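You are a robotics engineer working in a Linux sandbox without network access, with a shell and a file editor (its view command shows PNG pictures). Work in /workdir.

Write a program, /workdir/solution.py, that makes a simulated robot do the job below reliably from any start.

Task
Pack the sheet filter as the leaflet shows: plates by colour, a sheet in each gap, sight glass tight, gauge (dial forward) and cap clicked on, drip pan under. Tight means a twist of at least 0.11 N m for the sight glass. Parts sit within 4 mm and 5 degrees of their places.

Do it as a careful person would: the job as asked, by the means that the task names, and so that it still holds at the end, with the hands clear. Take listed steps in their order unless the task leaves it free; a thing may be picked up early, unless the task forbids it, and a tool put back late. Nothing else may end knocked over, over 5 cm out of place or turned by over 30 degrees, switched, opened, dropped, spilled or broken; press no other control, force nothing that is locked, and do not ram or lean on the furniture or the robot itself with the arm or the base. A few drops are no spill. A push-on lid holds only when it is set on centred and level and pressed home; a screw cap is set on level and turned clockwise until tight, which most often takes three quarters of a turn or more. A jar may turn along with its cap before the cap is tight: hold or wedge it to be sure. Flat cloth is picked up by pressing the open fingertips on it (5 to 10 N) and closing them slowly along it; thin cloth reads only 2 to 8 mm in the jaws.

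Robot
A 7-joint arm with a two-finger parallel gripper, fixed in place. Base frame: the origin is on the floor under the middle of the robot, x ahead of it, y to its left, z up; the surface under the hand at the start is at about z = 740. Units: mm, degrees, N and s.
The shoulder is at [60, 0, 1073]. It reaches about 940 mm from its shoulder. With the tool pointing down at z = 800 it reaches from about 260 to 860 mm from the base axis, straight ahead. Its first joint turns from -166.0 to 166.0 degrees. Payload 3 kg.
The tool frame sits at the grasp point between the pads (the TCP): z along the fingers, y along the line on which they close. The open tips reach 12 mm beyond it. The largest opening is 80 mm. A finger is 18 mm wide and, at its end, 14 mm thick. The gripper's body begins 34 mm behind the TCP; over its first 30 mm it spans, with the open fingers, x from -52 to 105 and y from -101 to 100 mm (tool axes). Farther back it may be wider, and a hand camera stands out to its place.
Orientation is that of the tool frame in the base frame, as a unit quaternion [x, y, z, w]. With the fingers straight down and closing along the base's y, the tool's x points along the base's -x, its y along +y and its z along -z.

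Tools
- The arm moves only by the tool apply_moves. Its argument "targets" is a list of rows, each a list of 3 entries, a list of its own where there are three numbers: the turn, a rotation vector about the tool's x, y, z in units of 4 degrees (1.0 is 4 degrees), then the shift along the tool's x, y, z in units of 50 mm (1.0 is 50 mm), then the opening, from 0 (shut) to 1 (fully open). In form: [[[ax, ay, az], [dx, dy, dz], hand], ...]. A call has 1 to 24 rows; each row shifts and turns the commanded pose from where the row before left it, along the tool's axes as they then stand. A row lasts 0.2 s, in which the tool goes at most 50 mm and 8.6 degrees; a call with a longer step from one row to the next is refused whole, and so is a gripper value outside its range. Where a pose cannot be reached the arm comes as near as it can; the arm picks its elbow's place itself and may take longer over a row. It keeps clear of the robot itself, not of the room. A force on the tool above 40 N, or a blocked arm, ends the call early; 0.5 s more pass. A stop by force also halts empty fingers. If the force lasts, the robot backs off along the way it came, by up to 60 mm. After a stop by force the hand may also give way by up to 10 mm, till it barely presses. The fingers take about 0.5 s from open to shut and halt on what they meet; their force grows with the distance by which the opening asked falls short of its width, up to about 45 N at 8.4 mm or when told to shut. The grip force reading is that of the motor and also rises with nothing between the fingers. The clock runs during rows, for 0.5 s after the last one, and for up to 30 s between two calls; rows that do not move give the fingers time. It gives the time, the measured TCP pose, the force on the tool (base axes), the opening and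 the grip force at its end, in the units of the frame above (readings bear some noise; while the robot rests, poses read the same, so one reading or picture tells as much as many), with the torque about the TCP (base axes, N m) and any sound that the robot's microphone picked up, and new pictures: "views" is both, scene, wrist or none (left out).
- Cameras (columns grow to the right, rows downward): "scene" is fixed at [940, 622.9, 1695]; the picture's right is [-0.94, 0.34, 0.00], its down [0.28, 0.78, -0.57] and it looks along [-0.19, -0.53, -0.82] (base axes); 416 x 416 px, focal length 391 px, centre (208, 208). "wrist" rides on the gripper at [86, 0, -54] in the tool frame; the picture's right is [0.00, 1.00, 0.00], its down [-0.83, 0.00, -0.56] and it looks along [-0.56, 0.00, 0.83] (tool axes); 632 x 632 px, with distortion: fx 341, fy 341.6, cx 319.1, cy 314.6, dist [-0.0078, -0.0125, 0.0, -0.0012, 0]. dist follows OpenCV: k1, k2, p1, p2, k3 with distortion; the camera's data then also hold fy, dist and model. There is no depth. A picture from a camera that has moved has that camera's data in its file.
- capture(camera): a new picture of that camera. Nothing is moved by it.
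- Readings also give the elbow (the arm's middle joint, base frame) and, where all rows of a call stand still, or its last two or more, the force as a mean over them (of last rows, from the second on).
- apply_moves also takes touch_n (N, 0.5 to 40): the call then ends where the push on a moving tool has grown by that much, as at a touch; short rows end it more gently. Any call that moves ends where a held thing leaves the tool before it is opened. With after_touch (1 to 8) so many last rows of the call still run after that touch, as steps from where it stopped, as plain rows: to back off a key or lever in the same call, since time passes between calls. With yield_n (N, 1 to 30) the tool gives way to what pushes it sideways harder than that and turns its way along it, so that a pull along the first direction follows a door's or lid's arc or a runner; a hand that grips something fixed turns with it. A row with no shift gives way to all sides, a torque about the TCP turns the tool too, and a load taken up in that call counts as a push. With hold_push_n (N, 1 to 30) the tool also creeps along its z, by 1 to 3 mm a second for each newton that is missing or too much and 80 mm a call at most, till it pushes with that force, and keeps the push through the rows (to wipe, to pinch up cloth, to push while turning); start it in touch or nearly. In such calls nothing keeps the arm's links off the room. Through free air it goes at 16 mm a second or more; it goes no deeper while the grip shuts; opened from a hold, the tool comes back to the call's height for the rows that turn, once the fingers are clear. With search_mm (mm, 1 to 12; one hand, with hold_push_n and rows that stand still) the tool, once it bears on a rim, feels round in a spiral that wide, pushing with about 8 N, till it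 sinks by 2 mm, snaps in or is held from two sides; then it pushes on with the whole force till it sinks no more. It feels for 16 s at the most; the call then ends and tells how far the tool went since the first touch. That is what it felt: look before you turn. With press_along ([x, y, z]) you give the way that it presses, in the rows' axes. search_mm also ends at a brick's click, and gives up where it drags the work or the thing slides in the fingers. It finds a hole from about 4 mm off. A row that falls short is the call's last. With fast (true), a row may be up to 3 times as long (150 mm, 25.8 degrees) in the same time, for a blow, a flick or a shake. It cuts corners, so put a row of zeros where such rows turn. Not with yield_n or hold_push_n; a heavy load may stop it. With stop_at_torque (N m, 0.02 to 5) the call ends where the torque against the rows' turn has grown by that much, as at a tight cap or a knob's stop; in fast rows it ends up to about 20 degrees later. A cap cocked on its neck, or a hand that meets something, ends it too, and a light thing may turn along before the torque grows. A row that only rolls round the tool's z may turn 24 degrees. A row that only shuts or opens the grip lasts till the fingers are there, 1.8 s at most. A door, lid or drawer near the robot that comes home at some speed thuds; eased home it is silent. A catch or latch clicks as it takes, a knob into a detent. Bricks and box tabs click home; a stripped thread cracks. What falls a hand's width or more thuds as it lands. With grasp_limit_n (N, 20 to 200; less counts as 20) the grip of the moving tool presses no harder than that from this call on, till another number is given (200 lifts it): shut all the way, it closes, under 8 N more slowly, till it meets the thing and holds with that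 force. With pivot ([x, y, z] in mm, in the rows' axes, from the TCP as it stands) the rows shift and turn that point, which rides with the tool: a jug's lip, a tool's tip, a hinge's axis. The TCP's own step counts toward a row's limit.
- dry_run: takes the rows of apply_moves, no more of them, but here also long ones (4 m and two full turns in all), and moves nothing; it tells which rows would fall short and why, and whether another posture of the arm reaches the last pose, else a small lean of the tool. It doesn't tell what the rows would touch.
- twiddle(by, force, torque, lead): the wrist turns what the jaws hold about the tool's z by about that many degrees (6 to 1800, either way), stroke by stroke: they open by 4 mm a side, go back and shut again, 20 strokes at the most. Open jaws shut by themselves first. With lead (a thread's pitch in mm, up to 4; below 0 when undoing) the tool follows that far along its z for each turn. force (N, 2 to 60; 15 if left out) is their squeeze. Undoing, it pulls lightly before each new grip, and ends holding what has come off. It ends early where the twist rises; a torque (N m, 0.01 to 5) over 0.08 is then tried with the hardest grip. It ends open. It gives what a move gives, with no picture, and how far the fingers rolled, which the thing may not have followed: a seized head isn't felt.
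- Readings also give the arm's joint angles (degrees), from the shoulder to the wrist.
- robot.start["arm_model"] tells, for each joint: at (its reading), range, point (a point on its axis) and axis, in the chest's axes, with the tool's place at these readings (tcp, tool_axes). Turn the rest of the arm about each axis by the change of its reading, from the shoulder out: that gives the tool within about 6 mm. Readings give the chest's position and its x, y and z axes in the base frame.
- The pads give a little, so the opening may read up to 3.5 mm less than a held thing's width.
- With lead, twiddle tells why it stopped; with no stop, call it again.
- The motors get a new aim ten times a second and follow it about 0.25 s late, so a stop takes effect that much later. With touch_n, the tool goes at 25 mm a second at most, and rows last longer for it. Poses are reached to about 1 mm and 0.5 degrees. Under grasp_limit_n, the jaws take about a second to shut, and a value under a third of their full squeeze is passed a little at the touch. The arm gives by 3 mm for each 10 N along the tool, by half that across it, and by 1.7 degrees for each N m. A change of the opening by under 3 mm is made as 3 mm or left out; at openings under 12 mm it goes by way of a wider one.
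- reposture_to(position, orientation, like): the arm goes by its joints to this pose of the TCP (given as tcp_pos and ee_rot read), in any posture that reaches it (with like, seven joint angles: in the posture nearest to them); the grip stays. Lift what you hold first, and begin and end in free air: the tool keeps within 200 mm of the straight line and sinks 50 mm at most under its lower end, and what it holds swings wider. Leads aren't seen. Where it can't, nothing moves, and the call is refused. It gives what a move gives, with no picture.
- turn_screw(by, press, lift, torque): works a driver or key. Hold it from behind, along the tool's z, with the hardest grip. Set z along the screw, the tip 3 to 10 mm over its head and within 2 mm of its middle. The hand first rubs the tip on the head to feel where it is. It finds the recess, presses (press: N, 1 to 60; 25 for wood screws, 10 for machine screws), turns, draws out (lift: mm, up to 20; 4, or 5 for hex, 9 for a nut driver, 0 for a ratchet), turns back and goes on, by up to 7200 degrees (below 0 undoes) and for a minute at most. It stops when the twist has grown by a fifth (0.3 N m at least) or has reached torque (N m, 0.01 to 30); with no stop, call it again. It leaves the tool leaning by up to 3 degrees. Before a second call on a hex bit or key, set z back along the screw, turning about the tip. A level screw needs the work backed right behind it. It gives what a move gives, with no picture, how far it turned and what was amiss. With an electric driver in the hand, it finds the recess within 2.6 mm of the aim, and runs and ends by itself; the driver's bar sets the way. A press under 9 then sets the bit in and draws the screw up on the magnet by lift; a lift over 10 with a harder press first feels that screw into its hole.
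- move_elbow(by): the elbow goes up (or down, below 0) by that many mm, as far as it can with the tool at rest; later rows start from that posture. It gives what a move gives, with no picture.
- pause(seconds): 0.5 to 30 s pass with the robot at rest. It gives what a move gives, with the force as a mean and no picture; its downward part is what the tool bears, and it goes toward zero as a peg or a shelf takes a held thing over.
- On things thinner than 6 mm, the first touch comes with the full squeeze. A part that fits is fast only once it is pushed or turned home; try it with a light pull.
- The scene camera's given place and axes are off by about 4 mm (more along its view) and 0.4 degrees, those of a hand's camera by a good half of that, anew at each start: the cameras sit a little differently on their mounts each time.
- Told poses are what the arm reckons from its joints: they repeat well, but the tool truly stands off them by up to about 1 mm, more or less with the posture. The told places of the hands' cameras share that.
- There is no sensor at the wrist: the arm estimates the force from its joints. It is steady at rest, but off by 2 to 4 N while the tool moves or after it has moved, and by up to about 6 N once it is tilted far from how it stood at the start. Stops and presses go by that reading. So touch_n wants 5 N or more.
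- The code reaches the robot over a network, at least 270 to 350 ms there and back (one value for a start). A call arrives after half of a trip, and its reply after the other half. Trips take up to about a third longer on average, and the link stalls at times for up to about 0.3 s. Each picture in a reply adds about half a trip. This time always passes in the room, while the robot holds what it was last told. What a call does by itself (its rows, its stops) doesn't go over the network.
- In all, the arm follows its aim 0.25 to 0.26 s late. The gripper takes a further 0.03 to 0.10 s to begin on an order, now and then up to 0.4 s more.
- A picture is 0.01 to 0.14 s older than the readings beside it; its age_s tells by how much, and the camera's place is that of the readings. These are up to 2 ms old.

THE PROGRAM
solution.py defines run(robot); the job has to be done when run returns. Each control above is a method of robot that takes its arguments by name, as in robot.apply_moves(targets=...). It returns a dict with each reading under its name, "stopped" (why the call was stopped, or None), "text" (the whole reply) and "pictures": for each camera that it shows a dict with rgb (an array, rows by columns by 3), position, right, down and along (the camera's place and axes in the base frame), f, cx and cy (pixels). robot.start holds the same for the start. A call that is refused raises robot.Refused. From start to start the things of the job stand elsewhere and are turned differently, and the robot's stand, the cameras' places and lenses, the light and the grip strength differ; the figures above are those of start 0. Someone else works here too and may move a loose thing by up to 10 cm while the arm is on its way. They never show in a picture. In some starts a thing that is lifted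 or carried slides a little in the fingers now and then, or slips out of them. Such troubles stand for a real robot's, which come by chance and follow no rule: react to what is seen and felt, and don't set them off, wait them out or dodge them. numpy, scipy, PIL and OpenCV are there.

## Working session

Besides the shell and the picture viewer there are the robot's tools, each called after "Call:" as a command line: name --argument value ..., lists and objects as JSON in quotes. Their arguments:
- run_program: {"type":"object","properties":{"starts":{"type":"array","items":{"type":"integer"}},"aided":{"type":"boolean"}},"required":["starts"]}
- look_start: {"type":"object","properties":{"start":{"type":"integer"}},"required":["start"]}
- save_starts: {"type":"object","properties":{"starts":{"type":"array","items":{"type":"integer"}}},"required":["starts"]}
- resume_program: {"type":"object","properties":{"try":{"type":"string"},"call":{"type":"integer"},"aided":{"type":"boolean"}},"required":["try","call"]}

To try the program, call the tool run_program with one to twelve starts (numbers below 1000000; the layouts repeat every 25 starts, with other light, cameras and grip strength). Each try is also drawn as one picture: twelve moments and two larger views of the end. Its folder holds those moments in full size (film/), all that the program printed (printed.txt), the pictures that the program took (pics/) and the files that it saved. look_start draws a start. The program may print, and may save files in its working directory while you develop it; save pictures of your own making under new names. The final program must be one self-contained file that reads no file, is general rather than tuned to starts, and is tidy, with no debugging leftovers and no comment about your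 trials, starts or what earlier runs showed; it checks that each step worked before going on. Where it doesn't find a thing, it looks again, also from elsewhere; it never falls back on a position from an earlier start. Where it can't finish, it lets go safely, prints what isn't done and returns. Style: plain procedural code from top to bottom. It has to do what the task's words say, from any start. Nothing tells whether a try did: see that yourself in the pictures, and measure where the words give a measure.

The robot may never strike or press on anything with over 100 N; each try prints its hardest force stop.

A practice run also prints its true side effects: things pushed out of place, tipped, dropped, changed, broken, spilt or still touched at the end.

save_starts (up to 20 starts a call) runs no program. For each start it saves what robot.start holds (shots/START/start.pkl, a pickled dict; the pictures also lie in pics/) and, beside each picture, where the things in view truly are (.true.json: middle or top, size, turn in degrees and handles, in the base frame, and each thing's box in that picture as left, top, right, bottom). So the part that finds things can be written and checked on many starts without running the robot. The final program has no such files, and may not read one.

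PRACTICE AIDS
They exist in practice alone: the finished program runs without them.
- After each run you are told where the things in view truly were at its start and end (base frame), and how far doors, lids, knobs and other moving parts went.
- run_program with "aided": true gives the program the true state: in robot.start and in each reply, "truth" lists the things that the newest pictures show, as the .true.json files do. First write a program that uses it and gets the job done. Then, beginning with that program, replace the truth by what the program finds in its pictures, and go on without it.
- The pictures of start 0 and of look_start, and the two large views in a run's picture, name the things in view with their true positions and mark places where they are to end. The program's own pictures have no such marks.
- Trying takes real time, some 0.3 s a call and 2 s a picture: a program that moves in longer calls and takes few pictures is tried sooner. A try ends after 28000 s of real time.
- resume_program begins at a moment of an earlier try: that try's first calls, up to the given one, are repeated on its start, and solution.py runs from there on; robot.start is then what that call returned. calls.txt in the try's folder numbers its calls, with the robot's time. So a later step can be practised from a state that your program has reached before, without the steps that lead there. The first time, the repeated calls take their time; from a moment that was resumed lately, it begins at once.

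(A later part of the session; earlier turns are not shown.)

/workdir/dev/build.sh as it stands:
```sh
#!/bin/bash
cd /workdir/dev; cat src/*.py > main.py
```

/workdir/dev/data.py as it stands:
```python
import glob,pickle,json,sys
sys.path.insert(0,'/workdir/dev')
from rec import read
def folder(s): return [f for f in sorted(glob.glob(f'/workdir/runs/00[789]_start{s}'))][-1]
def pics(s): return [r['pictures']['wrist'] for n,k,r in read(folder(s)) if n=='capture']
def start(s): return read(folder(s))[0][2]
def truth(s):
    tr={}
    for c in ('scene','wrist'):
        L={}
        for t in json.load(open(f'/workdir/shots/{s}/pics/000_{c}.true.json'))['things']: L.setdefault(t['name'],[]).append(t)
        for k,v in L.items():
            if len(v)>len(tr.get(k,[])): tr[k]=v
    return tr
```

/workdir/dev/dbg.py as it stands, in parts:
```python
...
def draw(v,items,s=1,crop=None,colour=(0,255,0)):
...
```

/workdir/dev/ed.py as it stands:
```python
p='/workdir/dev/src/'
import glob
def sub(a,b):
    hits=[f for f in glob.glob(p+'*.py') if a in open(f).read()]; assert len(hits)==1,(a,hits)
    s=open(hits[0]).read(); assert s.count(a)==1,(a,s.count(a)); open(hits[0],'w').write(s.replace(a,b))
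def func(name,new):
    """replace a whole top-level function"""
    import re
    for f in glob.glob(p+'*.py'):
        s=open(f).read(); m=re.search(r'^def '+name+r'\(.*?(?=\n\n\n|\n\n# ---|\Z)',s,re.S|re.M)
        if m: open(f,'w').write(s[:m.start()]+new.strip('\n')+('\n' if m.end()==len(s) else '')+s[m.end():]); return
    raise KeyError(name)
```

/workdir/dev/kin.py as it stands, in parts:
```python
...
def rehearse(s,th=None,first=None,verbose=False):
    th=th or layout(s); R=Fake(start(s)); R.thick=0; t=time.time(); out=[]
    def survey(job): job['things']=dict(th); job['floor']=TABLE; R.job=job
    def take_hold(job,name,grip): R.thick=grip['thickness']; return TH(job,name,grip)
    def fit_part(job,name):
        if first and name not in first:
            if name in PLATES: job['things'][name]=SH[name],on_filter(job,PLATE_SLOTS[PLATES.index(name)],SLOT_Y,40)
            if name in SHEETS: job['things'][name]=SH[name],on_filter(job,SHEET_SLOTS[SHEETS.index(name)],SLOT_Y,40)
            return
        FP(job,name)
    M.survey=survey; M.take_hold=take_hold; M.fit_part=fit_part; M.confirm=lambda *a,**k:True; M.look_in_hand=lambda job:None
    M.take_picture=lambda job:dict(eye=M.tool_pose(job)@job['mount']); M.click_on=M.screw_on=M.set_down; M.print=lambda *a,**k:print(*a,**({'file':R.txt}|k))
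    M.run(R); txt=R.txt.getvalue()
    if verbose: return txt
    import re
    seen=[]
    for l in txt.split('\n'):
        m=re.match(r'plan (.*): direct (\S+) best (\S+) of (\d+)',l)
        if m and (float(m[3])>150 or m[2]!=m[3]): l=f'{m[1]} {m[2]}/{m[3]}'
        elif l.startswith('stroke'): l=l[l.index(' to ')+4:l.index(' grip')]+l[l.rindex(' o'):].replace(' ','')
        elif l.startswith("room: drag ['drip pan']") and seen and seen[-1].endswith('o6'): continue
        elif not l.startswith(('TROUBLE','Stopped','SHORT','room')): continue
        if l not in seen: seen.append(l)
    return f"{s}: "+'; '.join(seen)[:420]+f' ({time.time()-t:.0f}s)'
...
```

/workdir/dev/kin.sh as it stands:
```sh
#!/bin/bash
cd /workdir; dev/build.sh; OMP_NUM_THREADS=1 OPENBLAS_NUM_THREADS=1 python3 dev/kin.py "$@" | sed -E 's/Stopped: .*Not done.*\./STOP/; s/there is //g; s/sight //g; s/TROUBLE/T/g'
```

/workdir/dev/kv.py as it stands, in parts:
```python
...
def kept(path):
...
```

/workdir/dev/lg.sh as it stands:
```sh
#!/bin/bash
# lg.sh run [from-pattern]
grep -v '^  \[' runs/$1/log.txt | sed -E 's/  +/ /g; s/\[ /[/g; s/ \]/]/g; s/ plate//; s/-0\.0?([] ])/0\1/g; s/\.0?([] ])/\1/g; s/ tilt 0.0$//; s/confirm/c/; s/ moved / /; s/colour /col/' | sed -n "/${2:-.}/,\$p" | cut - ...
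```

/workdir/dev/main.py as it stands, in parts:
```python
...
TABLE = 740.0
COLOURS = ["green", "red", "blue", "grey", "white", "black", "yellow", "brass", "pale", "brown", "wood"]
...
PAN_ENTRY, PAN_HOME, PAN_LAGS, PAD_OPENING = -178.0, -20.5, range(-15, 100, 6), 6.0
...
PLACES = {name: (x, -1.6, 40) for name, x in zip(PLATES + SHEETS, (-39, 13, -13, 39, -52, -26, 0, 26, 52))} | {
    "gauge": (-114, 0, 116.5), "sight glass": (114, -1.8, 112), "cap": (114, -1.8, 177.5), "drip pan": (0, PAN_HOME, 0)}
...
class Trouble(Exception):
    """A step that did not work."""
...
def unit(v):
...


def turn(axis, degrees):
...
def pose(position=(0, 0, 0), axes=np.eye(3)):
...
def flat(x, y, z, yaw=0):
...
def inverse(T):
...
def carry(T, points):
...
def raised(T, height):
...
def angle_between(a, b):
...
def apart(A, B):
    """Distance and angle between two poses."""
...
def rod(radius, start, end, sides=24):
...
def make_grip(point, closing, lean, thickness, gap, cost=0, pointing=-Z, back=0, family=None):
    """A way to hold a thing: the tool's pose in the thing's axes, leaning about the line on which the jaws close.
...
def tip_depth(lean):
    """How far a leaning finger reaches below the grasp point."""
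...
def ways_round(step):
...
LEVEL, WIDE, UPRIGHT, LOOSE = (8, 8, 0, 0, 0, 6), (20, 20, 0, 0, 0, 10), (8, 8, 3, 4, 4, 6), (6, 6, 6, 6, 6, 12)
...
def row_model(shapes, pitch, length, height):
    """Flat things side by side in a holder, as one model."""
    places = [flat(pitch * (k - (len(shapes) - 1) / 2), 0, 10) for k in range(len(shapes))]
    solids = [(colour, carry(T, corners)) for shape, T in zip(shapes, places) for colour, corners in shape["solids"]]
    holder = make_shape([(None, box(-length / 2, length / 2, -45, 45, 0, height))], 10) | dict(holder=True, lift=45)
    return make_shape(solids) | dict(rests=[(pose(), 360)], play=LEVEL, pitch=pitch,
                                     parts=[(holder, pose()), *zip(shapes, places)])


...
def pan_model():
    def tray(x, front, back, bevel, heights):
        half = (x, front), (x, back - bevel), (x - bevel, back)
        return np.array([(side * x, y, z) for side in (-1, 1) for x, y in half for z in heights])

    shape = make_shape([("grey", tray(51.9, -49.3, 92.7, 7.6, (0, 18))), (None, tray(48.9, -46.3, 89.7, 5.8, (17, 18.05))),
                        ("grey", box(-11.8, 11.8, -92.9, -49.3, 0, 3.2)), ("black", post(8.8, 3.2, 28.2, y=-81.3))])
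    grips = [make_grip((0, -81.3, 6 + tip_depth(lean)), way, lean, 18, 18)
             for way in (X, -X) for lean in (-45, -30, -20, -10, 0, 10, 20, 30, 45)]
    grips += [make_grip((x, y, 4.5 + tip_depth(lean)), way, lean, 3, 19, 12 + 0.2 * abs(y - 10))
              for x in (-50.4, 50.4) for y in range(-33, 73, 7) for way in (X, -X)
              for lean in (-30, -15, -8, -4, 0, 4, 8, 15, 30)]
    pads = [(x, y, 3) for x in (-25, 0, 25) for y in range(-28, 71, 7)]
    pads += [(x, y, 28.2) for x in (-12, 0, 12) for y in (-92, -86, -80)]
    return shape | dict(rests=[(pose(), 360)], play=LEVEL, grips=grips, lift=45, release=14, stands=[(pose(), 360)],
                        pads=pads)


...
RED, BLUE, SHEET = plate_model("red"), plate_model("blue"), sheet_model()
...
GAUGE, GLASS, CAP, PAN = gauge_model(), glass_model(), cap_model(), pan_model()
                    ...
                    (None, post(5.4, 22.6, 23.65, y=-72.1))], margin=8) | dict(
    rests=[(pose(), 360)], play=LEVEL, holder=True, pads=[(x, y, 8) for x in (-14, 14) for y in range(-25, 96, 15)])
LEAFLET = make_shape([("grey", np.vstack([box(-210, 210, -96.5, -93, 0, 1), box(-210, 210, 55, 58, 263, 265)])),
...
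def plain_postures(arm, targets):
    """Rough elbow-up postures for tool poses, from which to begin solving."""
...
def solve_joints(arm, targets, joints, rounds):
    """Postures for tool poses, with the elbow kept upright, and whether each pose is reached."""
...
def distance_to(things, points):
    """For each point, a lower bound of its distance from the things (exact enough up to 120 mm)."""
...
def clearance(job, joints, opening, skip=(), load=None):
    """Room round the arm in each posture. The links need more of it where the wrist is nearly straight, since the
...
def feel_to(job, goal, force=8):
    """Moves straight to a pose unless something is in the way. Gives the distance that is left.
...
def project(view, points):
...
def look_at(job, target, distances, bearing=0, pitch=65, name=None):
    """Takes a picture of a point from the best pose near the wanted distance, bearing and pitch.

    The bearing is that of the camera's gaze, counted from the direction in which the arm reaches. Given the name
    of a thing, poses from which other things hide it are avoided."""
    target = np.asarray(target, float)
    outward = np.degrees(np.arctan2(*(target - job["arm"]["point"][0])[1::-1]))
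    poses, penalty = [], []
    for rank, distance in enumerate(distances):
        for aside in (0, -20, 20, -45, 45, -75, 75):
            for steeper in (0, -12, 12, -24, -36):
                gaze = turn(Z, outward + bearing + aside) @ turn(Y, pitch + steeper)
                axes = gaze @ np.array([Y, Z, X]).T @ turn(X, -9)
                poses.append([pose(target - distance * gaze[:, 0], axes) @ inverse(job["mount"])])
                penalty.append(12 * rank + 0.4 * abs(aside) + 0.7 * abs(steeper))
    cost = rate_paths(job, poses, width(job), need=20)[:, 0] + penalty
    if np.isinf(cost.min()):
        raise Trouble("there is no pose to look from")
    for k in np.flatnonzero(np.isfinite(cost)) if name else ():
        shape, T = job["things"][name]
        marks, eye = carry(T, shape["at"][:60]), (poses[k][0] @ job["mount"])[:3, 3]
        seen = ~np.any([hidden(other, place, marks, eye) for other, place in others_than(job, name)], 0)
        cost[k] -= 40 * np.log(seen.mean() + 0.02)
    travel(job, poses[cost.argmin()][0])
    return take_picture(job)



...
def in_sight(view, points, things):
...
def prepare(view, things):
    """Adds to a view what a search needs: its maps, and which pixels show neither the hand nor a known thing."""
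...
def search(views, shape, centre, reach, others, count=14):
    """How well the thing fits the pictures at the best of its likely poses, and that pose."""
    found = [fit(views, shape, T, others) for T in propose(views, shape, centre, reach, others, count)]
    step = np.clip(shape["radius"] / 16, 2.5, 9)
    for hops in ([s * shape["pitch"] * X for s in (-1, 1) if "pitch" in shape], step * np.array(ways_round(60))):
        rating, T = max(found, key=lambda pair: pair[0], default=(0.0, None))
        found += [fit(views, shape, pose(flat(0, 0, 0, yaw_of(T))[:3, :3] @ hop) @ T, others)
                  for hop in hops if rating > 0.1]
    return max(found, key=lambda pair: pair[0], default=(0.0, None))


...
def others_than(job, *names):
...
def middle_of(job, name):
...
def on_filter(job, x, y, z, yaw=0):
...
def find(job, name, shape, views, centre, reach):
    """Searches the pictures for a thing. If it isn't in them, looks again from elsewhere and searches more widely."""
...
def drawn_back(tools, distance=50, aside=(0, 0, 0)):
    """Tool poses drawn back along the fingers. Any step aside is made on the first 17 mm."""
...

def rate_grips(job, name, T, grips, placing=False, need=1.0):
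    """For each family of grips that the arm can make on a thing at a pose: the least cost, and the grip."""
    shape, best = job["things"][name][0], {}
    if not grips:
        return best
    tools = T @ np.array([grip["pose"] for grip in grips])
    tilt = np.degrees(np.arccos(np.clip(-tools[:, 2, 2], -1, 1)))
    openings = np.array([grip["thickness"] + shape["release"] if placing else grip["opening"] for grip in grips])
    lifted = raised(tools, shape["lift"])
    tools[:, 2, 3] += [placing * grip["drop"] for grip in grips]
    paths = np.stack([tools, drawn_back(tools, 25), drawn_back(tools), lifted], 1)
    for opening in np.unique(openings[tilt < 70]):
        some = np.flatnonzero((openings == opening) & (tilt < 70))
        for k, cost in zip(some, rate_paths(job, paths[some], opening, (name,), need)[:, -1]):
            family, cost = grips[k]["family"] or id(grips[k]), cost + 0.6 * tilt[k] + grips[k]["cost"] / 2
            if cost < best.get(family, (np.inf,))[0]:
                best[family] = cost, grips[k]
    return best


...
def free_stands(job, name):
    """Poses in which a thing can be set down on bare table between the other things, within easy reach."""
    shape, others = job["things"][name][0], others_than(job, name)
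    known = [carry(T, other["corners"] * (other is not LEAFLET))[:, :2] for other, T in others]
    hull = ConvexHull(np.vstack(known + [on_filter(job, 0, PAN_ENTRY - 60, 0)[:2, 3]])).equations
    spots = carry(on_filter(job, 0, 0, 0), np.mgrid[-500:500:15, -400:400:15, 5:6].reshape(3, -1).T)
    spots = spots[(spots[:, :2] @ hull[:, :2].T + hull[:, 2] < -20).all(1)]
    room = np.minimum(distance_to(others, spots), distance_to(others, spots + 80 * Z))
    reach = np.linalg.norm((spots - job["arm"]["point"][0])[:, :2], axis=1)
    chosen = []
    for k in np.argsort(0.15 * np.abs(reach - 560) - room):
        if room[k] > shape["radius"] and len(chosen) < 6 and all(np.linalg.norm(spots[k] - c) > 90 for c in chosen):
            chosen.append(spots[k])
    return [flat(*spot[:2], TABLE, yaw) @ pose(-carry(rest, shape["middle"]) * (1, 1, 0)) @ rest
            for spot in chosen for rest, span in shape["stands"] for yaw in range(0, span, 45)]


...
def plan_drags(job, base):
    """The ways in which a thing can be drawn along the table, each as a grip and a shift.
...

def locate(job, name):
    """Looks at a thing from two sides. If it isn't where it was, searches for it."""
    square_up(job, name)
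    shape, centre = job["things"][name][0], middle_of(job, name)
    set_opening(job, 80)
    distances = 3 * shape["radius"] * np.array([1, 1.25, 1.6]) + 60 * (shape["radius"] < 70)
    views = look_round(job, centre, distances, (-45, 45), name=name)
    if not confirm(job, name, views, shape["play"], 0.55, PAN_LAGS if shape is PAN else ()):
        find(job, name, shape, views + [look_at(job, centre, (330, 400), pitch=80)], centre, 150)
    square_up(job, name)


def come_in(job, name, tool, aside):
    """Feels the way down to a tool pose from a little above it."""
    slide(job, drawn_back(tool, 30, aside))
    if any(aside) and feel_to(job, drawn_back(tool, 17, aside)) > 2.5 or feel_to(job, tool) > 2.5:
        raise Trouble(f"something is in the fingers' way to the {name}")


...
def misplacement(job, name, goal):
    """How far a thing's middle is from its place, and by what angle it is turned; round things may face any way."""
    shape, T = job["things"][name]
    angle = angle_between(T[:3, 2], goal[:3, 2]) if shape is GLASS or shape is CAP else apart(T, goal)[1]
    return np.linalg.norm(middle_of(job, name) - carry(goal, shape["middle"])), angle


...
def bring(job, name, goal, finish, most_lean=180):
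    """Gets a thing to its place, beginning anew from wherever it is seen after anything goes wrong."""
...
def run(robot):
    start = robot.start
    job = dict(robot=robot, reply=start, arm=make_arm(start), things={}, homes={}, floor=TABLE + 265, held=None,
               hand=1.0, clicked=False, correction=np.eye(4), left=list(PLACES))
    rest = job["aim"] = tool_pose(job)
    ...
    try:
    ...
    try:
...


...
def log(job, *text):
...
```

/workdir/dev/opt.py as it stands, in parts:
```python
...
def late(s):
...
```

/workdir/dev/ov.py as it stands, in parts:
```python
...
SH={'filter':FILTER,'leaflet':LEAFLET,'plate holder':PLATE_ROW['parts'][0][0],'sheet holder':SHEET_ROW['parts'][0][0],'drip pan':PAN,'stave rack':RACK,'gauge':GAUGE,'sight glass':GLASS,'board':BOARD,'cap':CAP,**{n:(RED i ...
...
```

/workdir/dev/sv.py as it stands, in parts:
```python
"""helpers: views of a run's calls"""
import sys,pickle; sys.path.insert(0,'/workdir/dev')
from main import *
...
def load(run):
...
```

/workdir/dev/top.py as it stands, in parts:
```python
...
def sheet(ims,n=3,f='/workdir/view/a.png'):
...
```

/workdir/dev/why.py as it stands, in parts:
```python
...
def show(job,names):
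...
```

```bash
cd /workdir/dev; cat > /tmp/e8.py <<'EOF'
import sys; sys.path.insert(0,'/workdir/dev')
from ed import *
sub('''def locate(job, name):''','''def find_dial(job, views):
    """Turns the gauge's model round if the pictures show the dark back where the dial should be."""
    T, evidence = job["things"]["gauge"][1], 0
    for view in views:
        prepare(view, [])
        facing = unit(view["eye"][:3, 3] - carry(T, 52 * Z)) @ T[:3, 1]
        face = carry(T @ flat(0, 11 * np.sign(facing), 52), rod(12, 0 * Y, 0.1 * Y))
        column, row = np.round(project(view, face[in_sight(view, face, others_than(job, "gauge"))])).astype(int).T
        evidence += facing ** 3 * (view["colours"][COLOURS.index("black"), row, column] / 255 - 0.4).sum()
    log(job, f"dial {evidence:.1f}")
    job["things"]["gauge"] = GAUGE, T @ flat(0, 0, 0, 180 * (evidence < 0))


def locate(job, name):''')
sub('''        find(job, name, shape, views + [look_at(job, centre, (330, 400), pitch=80)], centre, 150)
''','''        views.append(look_at(job, centre, (330, 400), pitch=80))
        find(job, name, shape, views, centre, 150)
    if shape is GAUGE:
        find_dial(job, views)
''')
sub('''    step = np.clip(shape["radius"] / 16, 2.5, 9)
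    for hops in ([s * shape["pitch"] * X for s in (-1, 1) if "pitch" in shape], step * np.array(ways_round(60))):
        rating, T = max(found, key=lambda pair: pair[0], default=(0.0, None))
''','''    ring = np.clip(shape["radius"] / 16, 2.5, 9) * np.array(ways_round(60))
    for hops in ([s * shape["stride"] for s in (-1, 1) if "stride" in shape], ring, ring[:, [1, 0, 2]]):
        rating, T = max(found, key=lambda pair: pair[0], default=(0.0, None))
''')
sub('play=LEVEL, pitch=pitch,','play=LEVEL, stride=pitch * X,')
sub('''play=LEVEL, holder=True, pads=[(x, y, 8) for x in (-14, 14) for y in range(-25, 96, 15)])''','''play=LEVEL, stride=15 * Y, holder=True,
    pads=[(x, y, 8) for x in (-14, 14) for y in range(-25, 96, 15)])''')
sub('''    shape, T = job["things"][name]
    angle = angle_between(T[:3, 2], goal[:3, 2]) if shape is GLASS or shape is CAP else apart(T, goal)[1]
    return np.linalg.norm(middle_of(job, name) - carry(goal, shape["middle"])), angle''','''    shape, T = job["things"][name]
    angle = angle_between(T[:3, 2], goal[:3, 2]) if shape is GLASS or shape is CAP else apart(T, goal)[1]
    spot = 105 * Z if shape is SHEET else shape["middle"]
    return np.linalg.norm(carry(T, spot) - carry(goal, spot)), angle''')
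sub('''    """How far a thing's middle is from its place, and by what angle it is turned; round things may face any way."""''',
'''    """How far a thing is from its place, and by what angle it is turned. Round things may face any way, and a sheet
    is judged by the part of it that shows."""''')
EOF
python3 /tmp/e8.py; ./build.sh; cat > /tmp/q4.py <<'EOF'
import glob,re,os,io
from sv import *
import kv
class R: txt=io.StringIO()
for f in sorted(glob.glob('/workdir/runs/02[678]*/kept.pkl')):
    run=f.split('/')[-2]; th,view,L=load(run); out=[]
    lines=[l for l in open(f'/workdir/runs/{run}/log.txt') if l.startswith('confirm')]
    K=[k for k in kv.kept('/workdir/runs/'+run) if k[0]=='confirm']
    for l,k in zip(lines,K):
        if l.startswith('confirm2 gauge') and float(re.search(r'colour \S+ (\S+)',l)[1])>0.5:
            job=dict(robot=R,things={n:(SH[n],T) for n,T in k[4].items()}); job['things']['gauge']=GAUGE,k[3][0]; R.txt=io.StringIO()
            caps=[i for i in range(k[1]+1) if L[i][0]=='capture'][-2:]
            find_dial(job,[view(c) for c in caps]); out.append(R.txt.getvalue().split()[1]+f'@{angle_between(k[3][0][:3,2],Z):.0f}')
    print(run[9:],*out,end='; ')
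EOF
PYTHONPATH=.:$PYTHONPATH python3 /tmp/q4.py; cd ..; echo; awk '/confirm2 gauge/{f=1} f' runs/028_start39/log.txt | sed -E 's/ q \[[^]]*\]//; s/mean force.*\]//; s/; the commanded.*//' | grep -v "capture\|repos" | cut -c1-170 | sed -n 1,16p;  dev/lg.sh 028_start39 "c2 gauge" | head -50 | cut -c1-120
```

```text
37 10.4@0; 38 8.0@3; 40 2.7@1; 52 1.2@2; 58 21.6@0; 59 25.3@92; 60 7.0@0; 41 2.2@0; 42 2.7@0; 43 15.7@90 18.6@89; 45; 46 6.8@0; 47 12.8@0; 62 10.3@0; 78 2.6@1; 39 6.9@90 6.9@90 7.9@90 15.3@90 16.2@90; 44 0.5@85 1.7@65; 48 41.5@86 31.8@90 1.0@0; 49 15.1@2; 50 14.9@1; 51 23.0@89 30.4@89 1.9@0; 57 16.8@2 11.1@5 2.2@0; 70; 
confirm2 gauge moved [0.3 0.6] colour 0.73 0.69 [ 402.5 -205.3   18.7] yaw -172.8 tilt 89.7
plan gauge: direct inf best 373 of 385 here 1 there 312
  [215] 430.1 apply n2  [892.1, -138.6, 878.6] F [0.5, -0.2, 0.8] w 63.6 0.0 
confirm1 gauge moved [0.5 0.1] colour 0.94 0.90 [ 402.  -205.2   18.7] yaw -172.9 tilt 89.7
  [218] 434.8 apply n1  [911.5, -102.3, 798.9] F [-3.0, 0.3, 11.1] w 63.6 0.1
  [219] 436.1 apply n4 {'touch_n': 8} [916.1, -102.9, 800.7] F [-1.5, 0.0, 5.2] w 63.6 0.0 stopped in row 2: the force on the tool changed by as much as was asked
  [220] 437.1 apply n1  [911.5, -102.8, 800.0] F [-2.8, 1.1, 15.3] w 63.6 0.1
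  [221] 438.5 apply n4 {'touch_n': 8} [916.6, -103.4, 802.3] F [-2.3, 0.9, 6.2] w 63.6 0.0 stopped in row 2: the force on the tool changed by as much as was asked
TROUBLE something is in the fingers' way to the gauge
  [222] 440.6 apply n4 {'touch_n': 15} [898.6, -122.2, 818.6] F [-0.6, 0.3, -1.0] w 63.6 0.0
  [223] 442.0 apply n2  [898.6, -122.1, 818.4] F [-0.6, 0.4, -0.9] w 79.6 0.0 
confirm2 gauge moved [0.8 0.1] colour 0.68 0.69 [ 402.7 -205.5   18.6] yaw -172.8 tilt 89.7
plan gauge: direct inf best 375 of 385 here 1 there 312
  [228] 482.1 apply n2  [892.0, -138.4, 878.7] F [-1.0, 0.2, -0.5] w 63.6 0.0 
confirm1 gauge moved [0.4 0.1] colour 0.93 0.88 [ 402.3 -205.5   18.6] yaw -172.9 tilt 89.7
  [231] 486.7 apply n1  [911.7, -102.7, 798.8] F [-3.4, 2.1, 10.4] w 63.6 0.0
c2 gauge [0.3 0.6] col0.73 0.69 [402.5 -205.3 18.7] yaw -172.8 tilt 89.7
plan gauge: direct inf best 373 of 385 here 1 there 312
c1 gauge [0.5 0.1] col0.94 0.90 [402 -205.2 18.7] yaw -172.9 tilt 89.7
TROUBLE something is in the fingers' way to the gauge
c2 gauge [0.8 0.1] col0.68 0.69 [402.7 -205.5 18.6] yaw -172.8 tilt 89.7
plan gauge: direct inf best 375 of 385 here 1 there 312
c1 gauge [0.4 0.1] col0.93 0.88 [402.3 -205.5 18.6] yaw -172.9 tilt 89.7
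TROUBLE something is in the fingers' way to the gauge
c2 gauge [0.6 0.3] col0.72 0.73 [402.8 -205.9 18.7] yaw -172.6 tilt 89.6
plan gauge: direct inf best 377 of 385 here 1 there 312
c1 gauge [0.6 0.3] col0.92 0.88 [402.2 -205.8 18.7] yaw -172.9 tilt 89.6
TROUBLE something is in the fingers' way to the gauge
c2 gauge [0.7 0.2] col0.87 0.84 [402.6 -206.3 19] yaw -172.8 tilt 89.8
plan gauge: direct inf best 378 of 385 here 1 there 312
c1 gauge [0.4 0.2] col0.94 0.85 [402.2 -206.3 19] yaw -172.9 tilt 89.8
took gauge lean 50 drop 0 o64
 refused reposture_to it found no way there; nothing moved
in hand gauge 0.74 [-0.1 0.5 0.2] [-0.1 0 0.1]
set down left 1.9 over 0.1
c2 gauge [1.3 0.2] col0.72 0.79 [-292.1 18.3 11.4] yaw -44.8 tilt 89.7
plan gauge: direct 149 best 149 of 1 here 267 there 312
c1 gauge [0.7 0] col0.94 0.78 [-292.7 18 11.4] yaw -44.8 tilt 89.7
took gauge lean 50 drop 0 o64
TROUBLE the gauge slipped out of the fingers
c2 gauge [7 2.3] col0.16 0.17 [-295 17.8 50] yaw -44.9 tilt 92.1
gauge 0.55 [-292.3 9.4 11.3] yaw -51 tilt 89.5
plan gauge: direct 147 best 147 of 1 here 269 there 312
c1 gauge [0.6 0] col0.90 0.84 [-292.7 8.9 11.3] yaw -51.1 tilt 89.5
took gauge lean 40 drop 0 o64
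in hand gauge 0.53 [-0.4 -0.2 -0.2] [-0.8 -0.1 0.7]
touches at 3.0
c1 gauge [0.7 0.2] col0.86 0.66 [-114 0.4 116.3] yaw -0.1 tilt 0.4
off 0.6 0.4
c2 sight glass [0.6 3.8] col0.14 0.18 [374.8 -101.6 15.4] yaw 11.3 tilt 82.6
sight glass 0.54 [373.6 -112.8 28.3] yaw 109 tilt 101.6
plan sight glass: direct inf best 289 of 109 here 2 there 1
c1 sight glass [0.2 0.4] col0.64 0.71 [373.5 -112.9 28.8] yaw 109.7 tilt 101.6
took sight glass lean 105 drop 0 o52
 refused reposture_to it found no way there; nothing moved
in hand sight glass 0.61 [-1 0.4 1.3] [0 -1.5 0]
set down left 0 over -0.0
c2 sight glass [5.1 3.6] col0.66 0.44 [-279.8 -5.2 17.8] yaw -88.3 tilt 92.8
sight glass 0.52 [-280.8 -1.6 15.8] yaw -90.6 tilt 90.3
plan sight glass: direct inf best 127 of 55 here 17 there 1
c1 sight glass [0.5 0] col0.61 0.73 [-280.4 -1.4 16.4] yaw -90.6 tilt 90.3
took sight glass lean 60 drop 0 o52
in hand sight glass 0.79 [-4 0.3 3.2] [0.1 0 0.1]
set down left 0 over -1.8
c2 sight glass [0.9 2.8] col0.54 0.73 [-3.191e+02 -9.300e+00 -2.000e-01] yaw -42.5 tilt 0.8
plan sight glass: direct 6 best 6 of 1 here 8 there 1
```

```bash
cd /workdir/dev; cat > /tmp/e9.py <<'EOF'
import sys; sys.path.insert(0,'/workdir/dev')
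from ed import *
sub('180 * (evidence < 0))','180 * (evidence < -0.3))')
sub('''    if np.isinf(cost.min()):
        raise Trouble("there is no pose to look from")
''','''    if np.isinf(cost.min()):
        nearer = job["arm"]["point"][0] * (1, 1, 0) + turn(Z, outward) @ (600, 0, TABLE + 100) - target
        if np.linalg.norm(nearer) < 60:
            raise Trouble("there is no pose to look from")
        return look_at(job, target + 60 * unit(nearer), distances, bearing, pitch, name)
''')
sub('''    of a thing, poses from which other things hide it are avoided."""''','''    of a thing, poses from which other things hide it are avoided. For a point that is out of reach, a nearer one
    has to do."""''')
sub('''    if any(aside) and feel_to(job, drawn_back(tool, 17, aside)) > 2.5 or feel_to(job, tool) > 2.5:
''','''    if any(aside) and feel_to(job, drawn_back(tool, 17, aside)) > 2.5 or feel_to(job, tool) > 2.5:
        job["hindered"].append(tool)
''')
sub('''    lifted = raised(tools, shape["lift"])
''','''    lifted, bother = raised(tools, shape["lift"]), 0.6 * tilt + hindrance(job, tools)
''')
sub('cost + 0.6 * tilt[k] + grips[k]["cost"] / 2','cost + bother[k] + grips[k]["cost"] / 2')
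sub('''def rate_grips(job''','''def hindrance(job, tools):
    """An added cost for tool poses like those on the way to which the hand has met something."""
    body = [(0, 100, -60, 1), (0, -100, -60, 1), (0, 0, 0, 1)]
    return sum(150 * (np.abs((tools - tool) @ np.transpose(body)).max((1, 2)) < 25) for tool in job["hindered"])


def rate_grips(job''')
sub('''hand=1.0, clicked=False, correction=np.eye(4), left=list(PLACES))''','''hand=1.0, clicked=False, hindered=[], correction=np.eye(4), left=list(PLACES))''')
sub('''        locate(job, name)
        bring(job, name, goal, click_on)
    elif name == "sight glass":''','''        locate(job, "sight glass")
        locate(job, name)
        bring(job, name, goal, click_on)
    elif name == "sight glass":''')
EOF
python3 /tmp/e9.py; ./build.sh; cat opt.py | head -30; cat top.py | head -30
```

```text
from why import *
def late(s):
    job=fake_job(start(s),layout(s))
    for n,x in zip(PLATES+SHEETS,PLATE_SLOTS+SHEET_SLOTS): job['things'][n]=SH[n],on_filter(job,x,SLOT_Y,40)
    return job
def ev(job,th):
    j=job|dict(things=th); S,T=th['gauge']; h=rate_grips(j,'gauge',T,S['grips'],False); t=rate_grips(j,'gauge',on_filter(j,-114,0,116.5),S['grips'],True)
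    return f"{len(h)}/{min([c for c,_ in h.values()],default=np.inf):.0f}/{link(h,t)[0]:.0f}"
if __name__=='__main__':
  for s in (0,7,8,11,14,19,23):
    job=late(s); th=job['things']; out=[ev(job,th)]
    for o in ('sight glass','drip pan','leaflet','stave rack'): out.append(o[:5]+' '+ev(job,{k:v for k,v in th.items() if k!=o}))
    way=unit((job['arm']['point'][0]-middle_of(job,'gauge'))*(1,1,0))
    for d in (25,42,70):
        t2={k:(S,pose(way*d)@T if k in('board','gauge','cap','sight glass') else T) for k,(S,T) in th.items()}
        out.append(f'd{d} '+ev(job,t2)+' -g '+ev(job,{k:v for k,v in t2.items() if k!='sight glass'}))
    print(s,' | '.join(out))
import sys; sys.path.insert(0,'/workdir/dev')
from why import *
def draw(job,title,extra=(),sc=0.36,W=480,H=400):
    im=np.full((H,W,3),255,np.uint8); F=inverse(job['things']['filter'][1])
    px=lambda p:np.c_[W/2+p[:,0]*sc,H/2-p[:,1]*sc].astype(np.int32)
    for n,(S,T) in list(job['things'].items())+[('x',e) for e in extra]:
        col=dict(gauge=(0,0,0),cap=(0,200,255),leaflet=(200,200,200),board=(100,200,220),filter=(0,120,0),x=(255,0,255)).get(n,(0,0,220) if 'red' in n else (220,0,0) if 'blue' in n else (120,120,120))
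        for _,c in S['solids']: cv2.polylines(im,[cv2.convexHull(px(carry(F@T,c)))],True,col,1)
    r=carry(F,job['arm']['point'][1])[None]; c=tuple(map(int,px(r)[0])); cv2.circle(im,c,6,(0,0,255),-1)
    for d in (400,800): cv2.circle(im,c,int(d*sc),(200,200,255),1)
    cv2.putText(im,title,(5,18),0,0.6,(0,0,0),2); cv2.rectangle(im,(0,0),(W-1,H-1),(0,0,0)); return im
def sheet(ims,n=3,f='/workdir/view/a.png'):
    while len(ims)%n: ims.append(ims[0]*0+255)
    cv2.imwrite(f,np.vstack([np.hstack(ims[k:k+n]) for k in range(0,len(ims),n)]))
if __name__=='__main__':
    sheet([draw(fake_job(start(int(s)),layout(int(s))),s) for s in sys.argv[1].split(',')])
```

```bash
cd /workdir/dev; grep -n "def fake_job" -A6 why.py ov.py | head -20; sed -i 's/def fake_job(\(.*\)):$/def fake_job(\1):/' why.py; grep -n "held=None" *.py | grep -v "^main\|final_out" | cut -c1-200
```

```text
dbg.py:35:    job=dict(robot=R,reply=st,arm=make_arm(st),things=dict(things),homes={},left=["gauge","sight glass","cap","drip pan"],floor=TABLE,held=None,hand=1.0,correction=np.eye(4))
e2.py:413:    job = dict(robot=robot, reply=start, arm=make_arm(start), things={}, homes={}, floor=TABLE + 265, held=None,
harness.py:9:    job=dict(robot=robot,reply=robot.start,arm=make_arm(st),things={},floor=740,held=None,hand=1.0,correction=F[1])
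```

```bash
cd /workdir/dev; sed -i '35s/held=None,/held=None,hindered=[],clicked=False,/' dbg.py; cat > /tmp/q5.py <<'EOF'
from top import *
from opt import late
job=late(11); show(job,['drip pan','gauge','sight glass','cap','board','leaflet','sheet holder','plate holder'])
sheet([draw(job,'11',[(PAN,on_filter(job,0,PAN_ENTRY,0))],sc=0.6,W=1000,H=900)],1)
for y in (-178,-150,-120,-90,-60,-30):
    r=rate_grips(job,'drip pan',on_filter(job,0,y,0),PAN['grips']); print(y,len(r),sorted({(int(g['pose'][0,3]),int(g['pose'][1,3])) for c,g in r.values()}))
r=rate_grips(job,'drip pan',job['things']['drip pan'][1],PAN['grips']); print('origin',len(r),sorted({(int(g['pose'][0,3]),int(g['pose'][1,3])) for c,g in r.values()}))
EOF
PYTHONPATH=.:$PYTHONPATH python3 /tmp/q5.py
```

```text
robot [-142.  646.] drip pan [ 219. -132.   14.] y-5 z[0. 0. 1.] gauge [314. -84.  16.] y-31 z[-0.5 -0.9 -0. ] sight glass [379. -21.  47.] y-19 z[0. 0. 1.] cap [382.  39.  17.] y-98 z[0. 0. 1.] board [377. -26.  12.] y-19 z[0. 0. 1.] leaflet [167. 205. 133.] y1 z[0. 0. 1.] sheet holder [-196. -114.   17.] y16 z[0. 0. 1.] plate holder [-222.  138.   13.] y29 z[0. 0. 1.]
-178 3 [(-50, 23), (-50, 30), (-50, 37)]
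-150 3 [(-50, -5), (-50, 2), (-50, 9)]
-120 3 [(-50, -33), (-50, -26), (-50, -19)]
-90 0 []
-60 0 []
-30 0 []
origin 0 []
```

View /workdir/view/a.png

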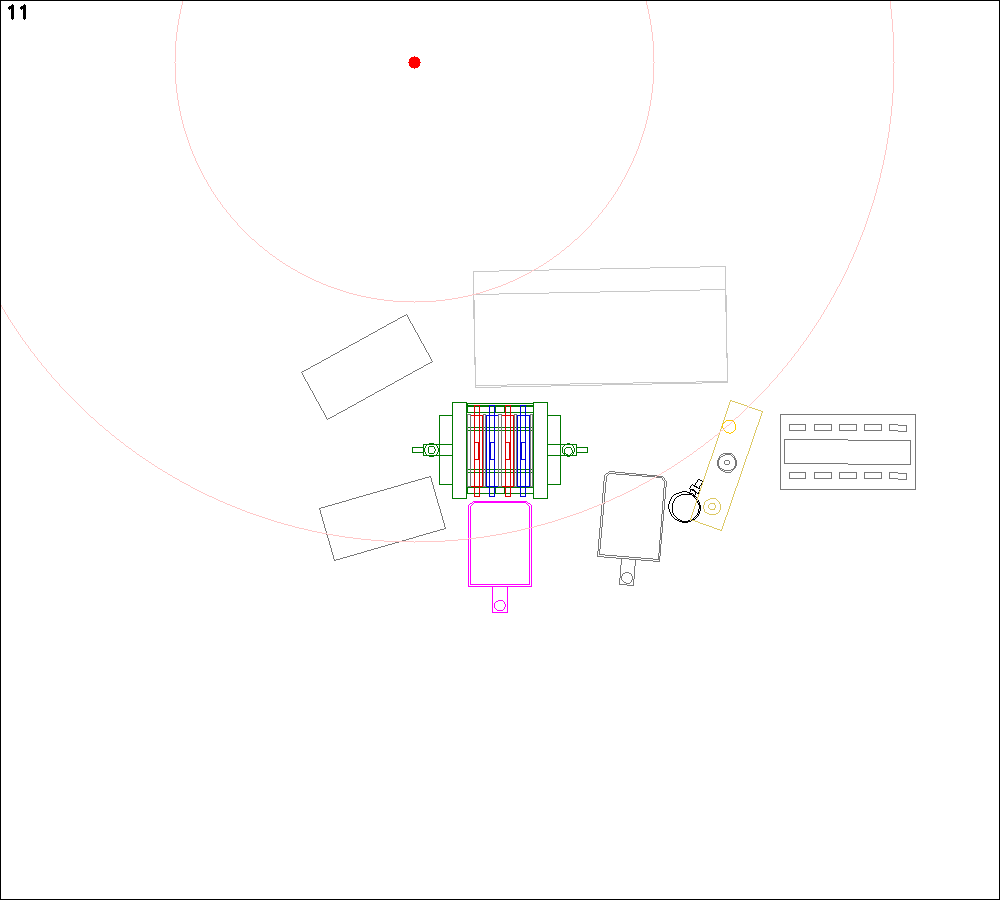

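```bash
cd /workdir/dev; cat > /tmp/q6.py <<'EOF'
from top import *
from opt import late
job=late(11); th=job['things']; T=th['drip pan'][1]
back=[make_grip((x,91.2,4.5+tip_depth(lean)),way,lean,3,19,30) for x in (-30,-15,0,15,30) for way in (Y,-Y) for lean in (-30,-15,-8,0,8,15,30)]
def summ(r): return len(r),sorted({(int(g['pose'][0,3]),int(g['pose'][1,3])) for c,g in r.values()})[:12],round(min([c for c,g in r.values()],default=np.inf),0)
for name,G in (('side',PAN['grips']),('back',back)):
    print(name,summ(rate_grips(job,'drip pan',T,G)))
    for o in ('leaflet','filter','gauge','sight glass'):
        print('  without',o,summ(rate_grips(job|dict(things={k:v for k,v in th.items() if k!=o}),'drip pan',T,G)))
G=GAUGE['grips']; Tg=th['gauge'][1]
for os_ in ((),('drip pan',),('drip pan','sight glass'),('drip pan','leaflet'),('drip pan','board'),('drip pan','sight glass','board','cap')):
    j=job|dict(things={k:v for k,v in th.items() if k not in os_}); print('gauge w/o',os_,summ(rate_grips(j,'gauge',Tg,G))[::2],len(plan_drags(j,'gauge')))
for n in ('sight glass','cap'): print(n,summ(rate_grips(job,n,th[n][1],th[n][0]['grips']))[::2])
print([ (round(s[0,3]),round(s[1,3])) for s in [inverse(th['filter'][1])@s for s in free_stands(job,'drip pan')[::8]]])
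EOF
PYTHONPATH=.:$PYTHONPATH python3 /tmp/q6.py
```

```text
side (0, [], inf)
  without leaflet (0, [], inf)
  without filter (66, [(-50, -19), (-50, -12), (-50, 2), (-50, 9), (-50, 16), (-50, 23), (-50, 30), (-50, 37), (-50, 44), (-50, 51), (-50, 58), (-50, 65)], np.float64(32.0))
  without gauge (0, [], inf)
  without sight glass (0, [], inf)
back (16, [(-30, 91), (-15, 91), (0, 91), (15, 91), (30, 91)], np.float64(43.0))
  without leaflet (16, [(-30, 91), (-15, 91), (0, 91), (15, 91), (30, 91)], np.float64(43.0))
  without filter (31, [(-30, 91), (-15, 91), (0, 91), (15, 91), (30, 91)], np.float64(33.0))
  without gauge (16, [(-30, 91), (-15, 91), (0, 91), (15, 91), (30, 91)], np.float64(43.0))
  without sight glass (16, [(-30, 91), (-15, 91), (0, 91), (15, 91), (30, 91)], np.float64(43.0))
gauge w/o () (0, inf) 1
gauge w/o ('drip pan',) (0, inf) 5
gauge w/o ('drip pan', 'sight glass') (0, inf) 5
gauge w/o ('drip pan', 'leaflet') (0, inf) 5
gauge w/o ('drip pan', 'board') (0, inf) 5
gauge w/o ('drip pan', 'sight glass', 'board', 'cap') (0, inf) 6
sight glass (8, np.float64(28.0))
cap (0, inf)
[(10, -205), (175, -160)]
```

```bash
cd /workdir/dev; cat > /tmp/e10.py <<'EOF'
import sys; sys.path.insert(0,'/workdir/dev')
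from ed import *
sub('''    pads = [(x, y, 3) for x in (-25, 0, 25)''','''    grips += [make_grip((x, 91.2, 4.5 + tip_depth(lean)), way, lean, 3, 19, 60)
              for x in (-30, 0, 30) for way in (Y, -Y) for lean in (-15, 0, 15)]
    pads = [(x, y, 3) for x in (-25, 0, 25)''')
EOF
python3 /tmp/e10.py; timeout 570 ./kin.sh 11 late v 2>&1 | grep -v "^took\|^off\|^dial" | cut -c1-150 | head -70
```

```text
plan drip pan: direct inf best inf of 33 here 4 there 3
room: drag ['drip pan'] [-28.  28.   0.] lean 15
plan drip pan: direct inf best inf of 33 here 32 there 3
room: drag ['drip pan'] [10. 39.  0.] lean 8
plan drip pan: direct inf best inf of 33 here 94 there 3
T no way to hold the drip pan
plan drip pan: direct inf best inf of 33 here 94 there 3
T no way to hold the drip pan
plan drip pan: direct inf best inf of 33 here 94 there 3
T no way to hold the drip pan
plan drip pan: direct inf best inf of 33 here 94 there 3
T no way to hold the drip pan
plan drip pan: direct inf best inf of 33 here 94 there 3
T no way to hold the drip pan
plan drip pan: direct inf best inf of 33 here 94 there 3
T no way to hold the drip pan
plan drip pan: direct inf best inf of 33 here 94 there 3
T no way to hold the drip pan
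plan drip pan: direct inf best inf of 33 here 94 there 3
T no way to hold the drip pan
T again: no way to hold the drip pan
plan drip pan: direct inf best inf of 33 here 94 there 3
T no way to hold the drip pan
plan drip pan: direct inf best inf of 33 here 94 there 3
T no way to hold the drip pan
plan drip pan: direct inf best inf of 33 here 94 there 3
T no way to hold the drip pan
plan drip pan: direct inf best inf of 33 here 94 there 3
T no way to hold the drip pan
plan drip pan: direct inf best inf of 33 here 94 there 3
T no way to hold the drip pan
plan drip pan: direct inf best inf of 33 here 94 there 3
T no way to hold the drip pan
plan drip pan: direct inf best inf of 33 here 94 there 3
T no way to hold the drip pan
plan drip pan: direct inf best inf of 33 here 94 there 3
T no way to hold the drip pan
plan drip pan: direct inf best inf of 33 here 94 there 3
T no way to hold the drip pan
plan drip pan: direct inf best inf of 33 here 94 there 3
T no way to hold the drip pan
STOP
```

```bash
cd /workdir/dev; cat > /tmp/e11.py <<'EOF'
import sys; sys.path.insert(0,'/workdir/dev')
from ed import *
sub('''        if room[k] > shape["radius"] and len(chosen) < 6 and all(np.linalg.norm(spots[k] - c) > 90 for c in chosen):
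            chosen.append(spots[k])
    return [flat(*spot[:2], TABLE, yaw) @ pose(-carry(rest, shape["middle"]) * (1, 1, 0)) @ rest
            for spot in chosen for rest, span in shape["stands"] for yaw in range(0, span, 45)]''','''        roomy = room[k] > min(shape["radius"], 65)
        if roomy and len(chosen) < 6 and all(np.linalg.norm(spots[k] - spot) > 90 for spot in chosen):
            chosen.append(spots[k])
    stands = [flat(*spot[:2], TABLE, yaw) @ pose(-carry(rest, shape["middle"]) * (1, 1, 0)) @ rest
              for spot in chosen for rest, span in shape["stands"] for yaw in range(0, span, 45)]
    return [T for T in stands if distance_to(others, carry(T, shape["at"])).min() > 6]''')
EOF
python3 /tmp/e11.py; timeout 570 ./kin.sh 11 late v 2>&1 | grep -v "^took\|^off\|^dial" | cut -c1-150 | uniq | head -60
```

```text
Traceback (most recent call last):
  File "/workdir/dev/kin.py", line 73, in <module>
    if 'v' in sys.argv: print(rehearse(list(ss)[0],first=first,verbose=True))
                              ~~~~~~~~^^^^^^^^^^^^^^^^^^^^^^^^^^^^^^^^^^^^^^
  File "/workdir/dev/kin.py", line 54, in rehearse
    M.run(R); txt=R.txt.getvalue()
    ~~~~~^^^
  File "/workdir/dev/main.py", line 1682, in run
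    insist(job, fit_part, job["left"][0])
    ~~~~~~^^^^^^^^^^^^^^^^^^^^^^^^^^^^^^^
  File "/workdir/dev/main.py", line 1666, in insist
    step(job, *details)
    ~~~~^^^^^^^^^^^^^^^
  File "/workdir/dev/kin.py", line 51, in fit_part
    FP(job,name)
    ~~^^^^^^^^^^
  File "/workdir/dev/main.py", line 1650, in fit_part
    locate(job, name)
    ~~~~~~^^^^^^^^^^^
  File "/workdir/dev/main.py", line 1231, in locate
    find_dial(job, views)
    ~~~~~~~~~^^^^^^^^^^^^
  File "/workdir/dev/main.py", line 1211, in find_dial
    prepare(view, [])
    ~~~~~~~^^^^^^^^^^
  File "/workdir/dev/main.py", line 799, in prepare
    view.update(colours=colour_maps(view["image"]), edges=edge_maps(view["image"]))
                                    ~~~~^^^^^^^^^
KeyError: 'image'
```

```bash
cd /workdir/dev; sed -i 's/M.look_in_hand=lambda job:None/M.look_in_hand=lambda job:None; M.find_dial=lambda *a:None/' kin.py; timeout 570 ./kin.sh 11 late v 2>&1 | grep -v "^took\|^off\|^dial\|^set down" | cut -c1-150 | uniq | head -60
```

```text
plan drip pan: direct inf best 340 of 55 here 4 there 3
plan drip pan: direct inf best 185 of 28 here 66 there 3
plan drip pan: direct 80 best 80 of 1 here 159 there 3
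plan gauge: direct inf best inf of 1 here 0 there 215
room: drag ['gauge'] [-28.  28.   0.] lean 45
plan gauge: direct inf best 296 of 193 here 51 there 215
plan gauge: direct 154 best 154 of 193 here 115 there 215
plan glass: direct inf best 99 of 52 here 8 there 1
plan glass: direct 8 best 8 of 1 here 8 there 1
plan cap: direct 99 best 99 of 1 here 3 there 7
stroke -178 to -175 grip [-25.  49.  15.] lean 0 o6.0
room: drag ['drip pan'] [0. 3. 0.] lean 0
stroke -175 to -172 grip [-25.  49.  15.] lean 0 o6.0
room: drag ['drip pan'] [-0.  3.  0.] lean 0
stroke -172 to -169 grip [-25.  28.  16.] lean 4 o6.0
room: drag ['drip pan'] [0. 3. 0.] lean 4
stroke -169 to -166 grip [-25.  42.  15.] lean 0 o6.0
room: drag ['drip pan'] [0. 3. 0.] lean 0
stroke -166 to -163 grip [-25.  42.  15.] lean 0 o6.0
room: drag ['drip pan'] [0. 3. 0.] lean 0
stroke -163 to -160 grip [-25.  35.  15.] lean 0 o6.0
room: drag ['drip pan'] [-0.  3.  0.] lean 0
stroke -160 to -157 grip [-25.  35.  15.] lean 0 o6.0
room: drag ['drip pan'] [-0.  3.  0.] lean 0
stroke -157 to -154 grip [-25.  28.  15.] lean 0 o6.0
room: drag ['drip pan'] [-0.  3.  0.] lean 0
stroke -154 to -151 grip [-25.  28.  15.] lean 0 o6.0
room: drag ['drip pan'] [0. 3. 0.] lean 0
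stroke -151 to -148 grip [-25.   7.  16.] lean 4 o6.0
room: drag ['drip pan'] [0. 3. 0.] lean 4
stroke -148 to -145 grip [-25.  21.  15.] lean 0 o6.0
room: drag ['drip pan'] [-0.  3.  0.] lean 0
stroke -145 to -142 grip [-25.  21.  15.] lean 0 o6.0
room: drag ['drip pan'] [0. 3. 0.] lean 0
stroke -142 to -139 grip [-25.  14.  15.] lean 0 o6.0
room: drag ['drip pan'] [0. 3. 0.] lean 0
stroke -139 to -136 grip [-25.  14.  15.] lean 0 o6.0
room: drag ['drip pan'] [-0.  3.  0.] lean 0
stroke -136 to -133 grip [-25.   7.  15.] lean 0 o6.0
room: drag ['drip pan'] [0. 3. 0.] lean 0
stroke -133 to -130 grip [-25.   7.  15.] lean 0 o6.0
room: drag ['drip pan'] [-0.  3.  0.] lean 0
stroke -130 to -127 grip [-25. -14.  16.] lean 4 o6.0
room: drag ['drip pan'] [0. 3. 0.] lean 4
stroke -127 to -122 grip [-25. -21.  16.] lean 4 o6.0
room: drag ['drip pan'] [0. 6. 0.] lean 4
stroke -122 to -116 grip [-25. -28.  16.] lean 4 o6.0
room: drag ['drip pan'] [0. 6. 0.] lean 4
stroke -116 to -113 grip [-50. -26.  16.] lean 0 o22
T again: the drip pan doesn't go under
stroke -113 to -107 grip [-25. -21.  15.] lean 0 o6.0
room: drag ['drip pan'] [-0.  6.  0.] lean 0
stroke -107 to -104 grip [-50. -33.  16.] lean 0 o22
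stroke -104 to -101 grip [-50. -33.  16.] lean 0 o22
stroke -101 to -80 grip [-12. -80.  42.] lean 15 o6.0
room: drag ['drip pan'] [-0. 21.  0.] lean 15
stroke -80 to -68 grip [-12. -80.  41.] lean 8 o6.0
room: drag ['drip pan'] [ 0. 12.  0.] lean 8
stroke -68 to -53 grip [-12. -86.  41.] lean 8 o6.0
room: drag ['drip pan'] [-0. 15.  0.] lean 8
```

```bash
cd /workdir/dev; cat > /tmp/q7.py <<'EOF'
from opt import *
job=late(11); th=job['things']; del th['drip pan']
for n,S in (('gauge',GAUGE),('sight glass',GLASS),('cap',CAP)): th[n]=S,on_filter(job,*PLACES[n])
F=th['filter'][1]
for x,op in ((-50.4,22),(-25,6),(-35,6)):
  for way in (-X,X):
    for lean in (0,4,8):
        row=[]
        for y in range(-160,-114,4):
            t=F@make_grip((x,y,4.5+tip_depth(lean)),way,lean*way[0],0,0)['pose']; t=np.array([t,drawn_back(t,17,-12*F[:3,1]),drawn_back(t,50,-12*F[:3,1]),drawn_back(t,50)])
            q,ok=solve_joints(job['arm'],t,plain_postures(job['arm'],t),30)
            per={n:clearance(job|dict(things={n:v},floor=0),q,op) for n,v in th.items()}; n=min(per,key=lambda n:per[n][0])
            m=np.min(list(per.values()),0)
            row.append('-' if not ok[0] else f"{y}:{n[:2]}{m[0]:.0f}/{q[0,3]:.0f}"+('' if ok[2] else 'R')+(f"({m[3]:.0f})" if ok[3] else 'r'))
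        print(x,way[0],lean,*row)
EOF
PYTHONPATH=.:$PYTHONPATH python3 /tmp/q7.py | sed 's/- //g' | cut -c1-200; python3 -c "
import pickle; print(pickle.load(open('/workdir/shots/11/start.pkl','rb'))['arm_model']['range'])"
```

```text
-50.4 -1.0 0 -140:ga5/44R(5) -136:fi1/48(1) -132:fi-3/51(-3) -128:fi-7/54(-7) -124:fi-11/56(-11) -120:fi-15/59(-15) -116:fi-15/61(-15)
-50.4 -1.0 4 -128:fi-4/42R(-0) -124:fi-8/46R(-4) -120:fi-12/49R(-8) -116:fi-15/52(-12)
-50.4 -1.0 8 -
-50.4 1.0 0 -140:fi-21/44R(-21) -136:fi-21/48(-21) -132:fi-21/51(-21) -128:fi-21/54(-21) -124:fi-21/56(-21) -120:fi-21/59(-21) -116:fi-21/61(-21)
-50.4 1.0 4 -128:fi-21/42R(-21) -124:fi-21/46R(-21) -120:fi-21/50R(-21) -116:fi-21/53(-21)
-50.4 1.0 8 -
-25 -1.0 0 -136:se9/44R(3) -132:se8/48(-1) -128:fi5/51(-5) -124:fi1/54(-9) -120:fi-2/57(-12) -116:fi-6/59(-12)
-25 -1.0 4 -124:fi5/42R(-1) -120:fi2/47R(-5) -116:fi-1/50(-9)
-25 -1.0 8 -
-25 1.0 0 -136:fi-21/44R(-21) -132:fi-21/48(-21) -128:fi-21/51(-21) -124:fi-21/54(-21) -120:fi-21/57(-21) -116:fi-21/59(-21)
-25 1.0 4 -124:fi-21/43R(-21) -120:fi-21/47R(-21) -116:fi-21/50(-21)
-25 1.0 8 -
-35 -1.0 0 -140:fi8/41R(8) -136:fi5/46R(4) -132:fi2/49(-0) -128:fi1/52(-4) -124:fi-0/55(-8) -120:fi-4/57(-8) -116:fi-7/60(-11)
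-35 -1.0 4 -124:fi0/44R(-1) -120:fi0/48R(-4) -116:fi-1/51(-8)
-35 -1.0 8 -
-35 1.0 0 -140:fi-29/42R(-29) -136:fi-29/46R(-29) -132:fi-29/49(-29) -128:fi-29/52(-29) -124:fi-29/55(-29) -120:fi-29/57(-29) -116:fi-29/60(-29)
-35 1.0 4 -124:fi-29/44R(-28) -120:fi-29/48R(-28) -116:fi-29/51(-28)
-35 1.0 8 -
[[-164.0, 164.0], [-99.0, 99.0], [-164.0, 164.0], [6.0, 174.0], [-164.0, 164.0], [-33.0, 179.0], [-209.0, 119.0]]
```

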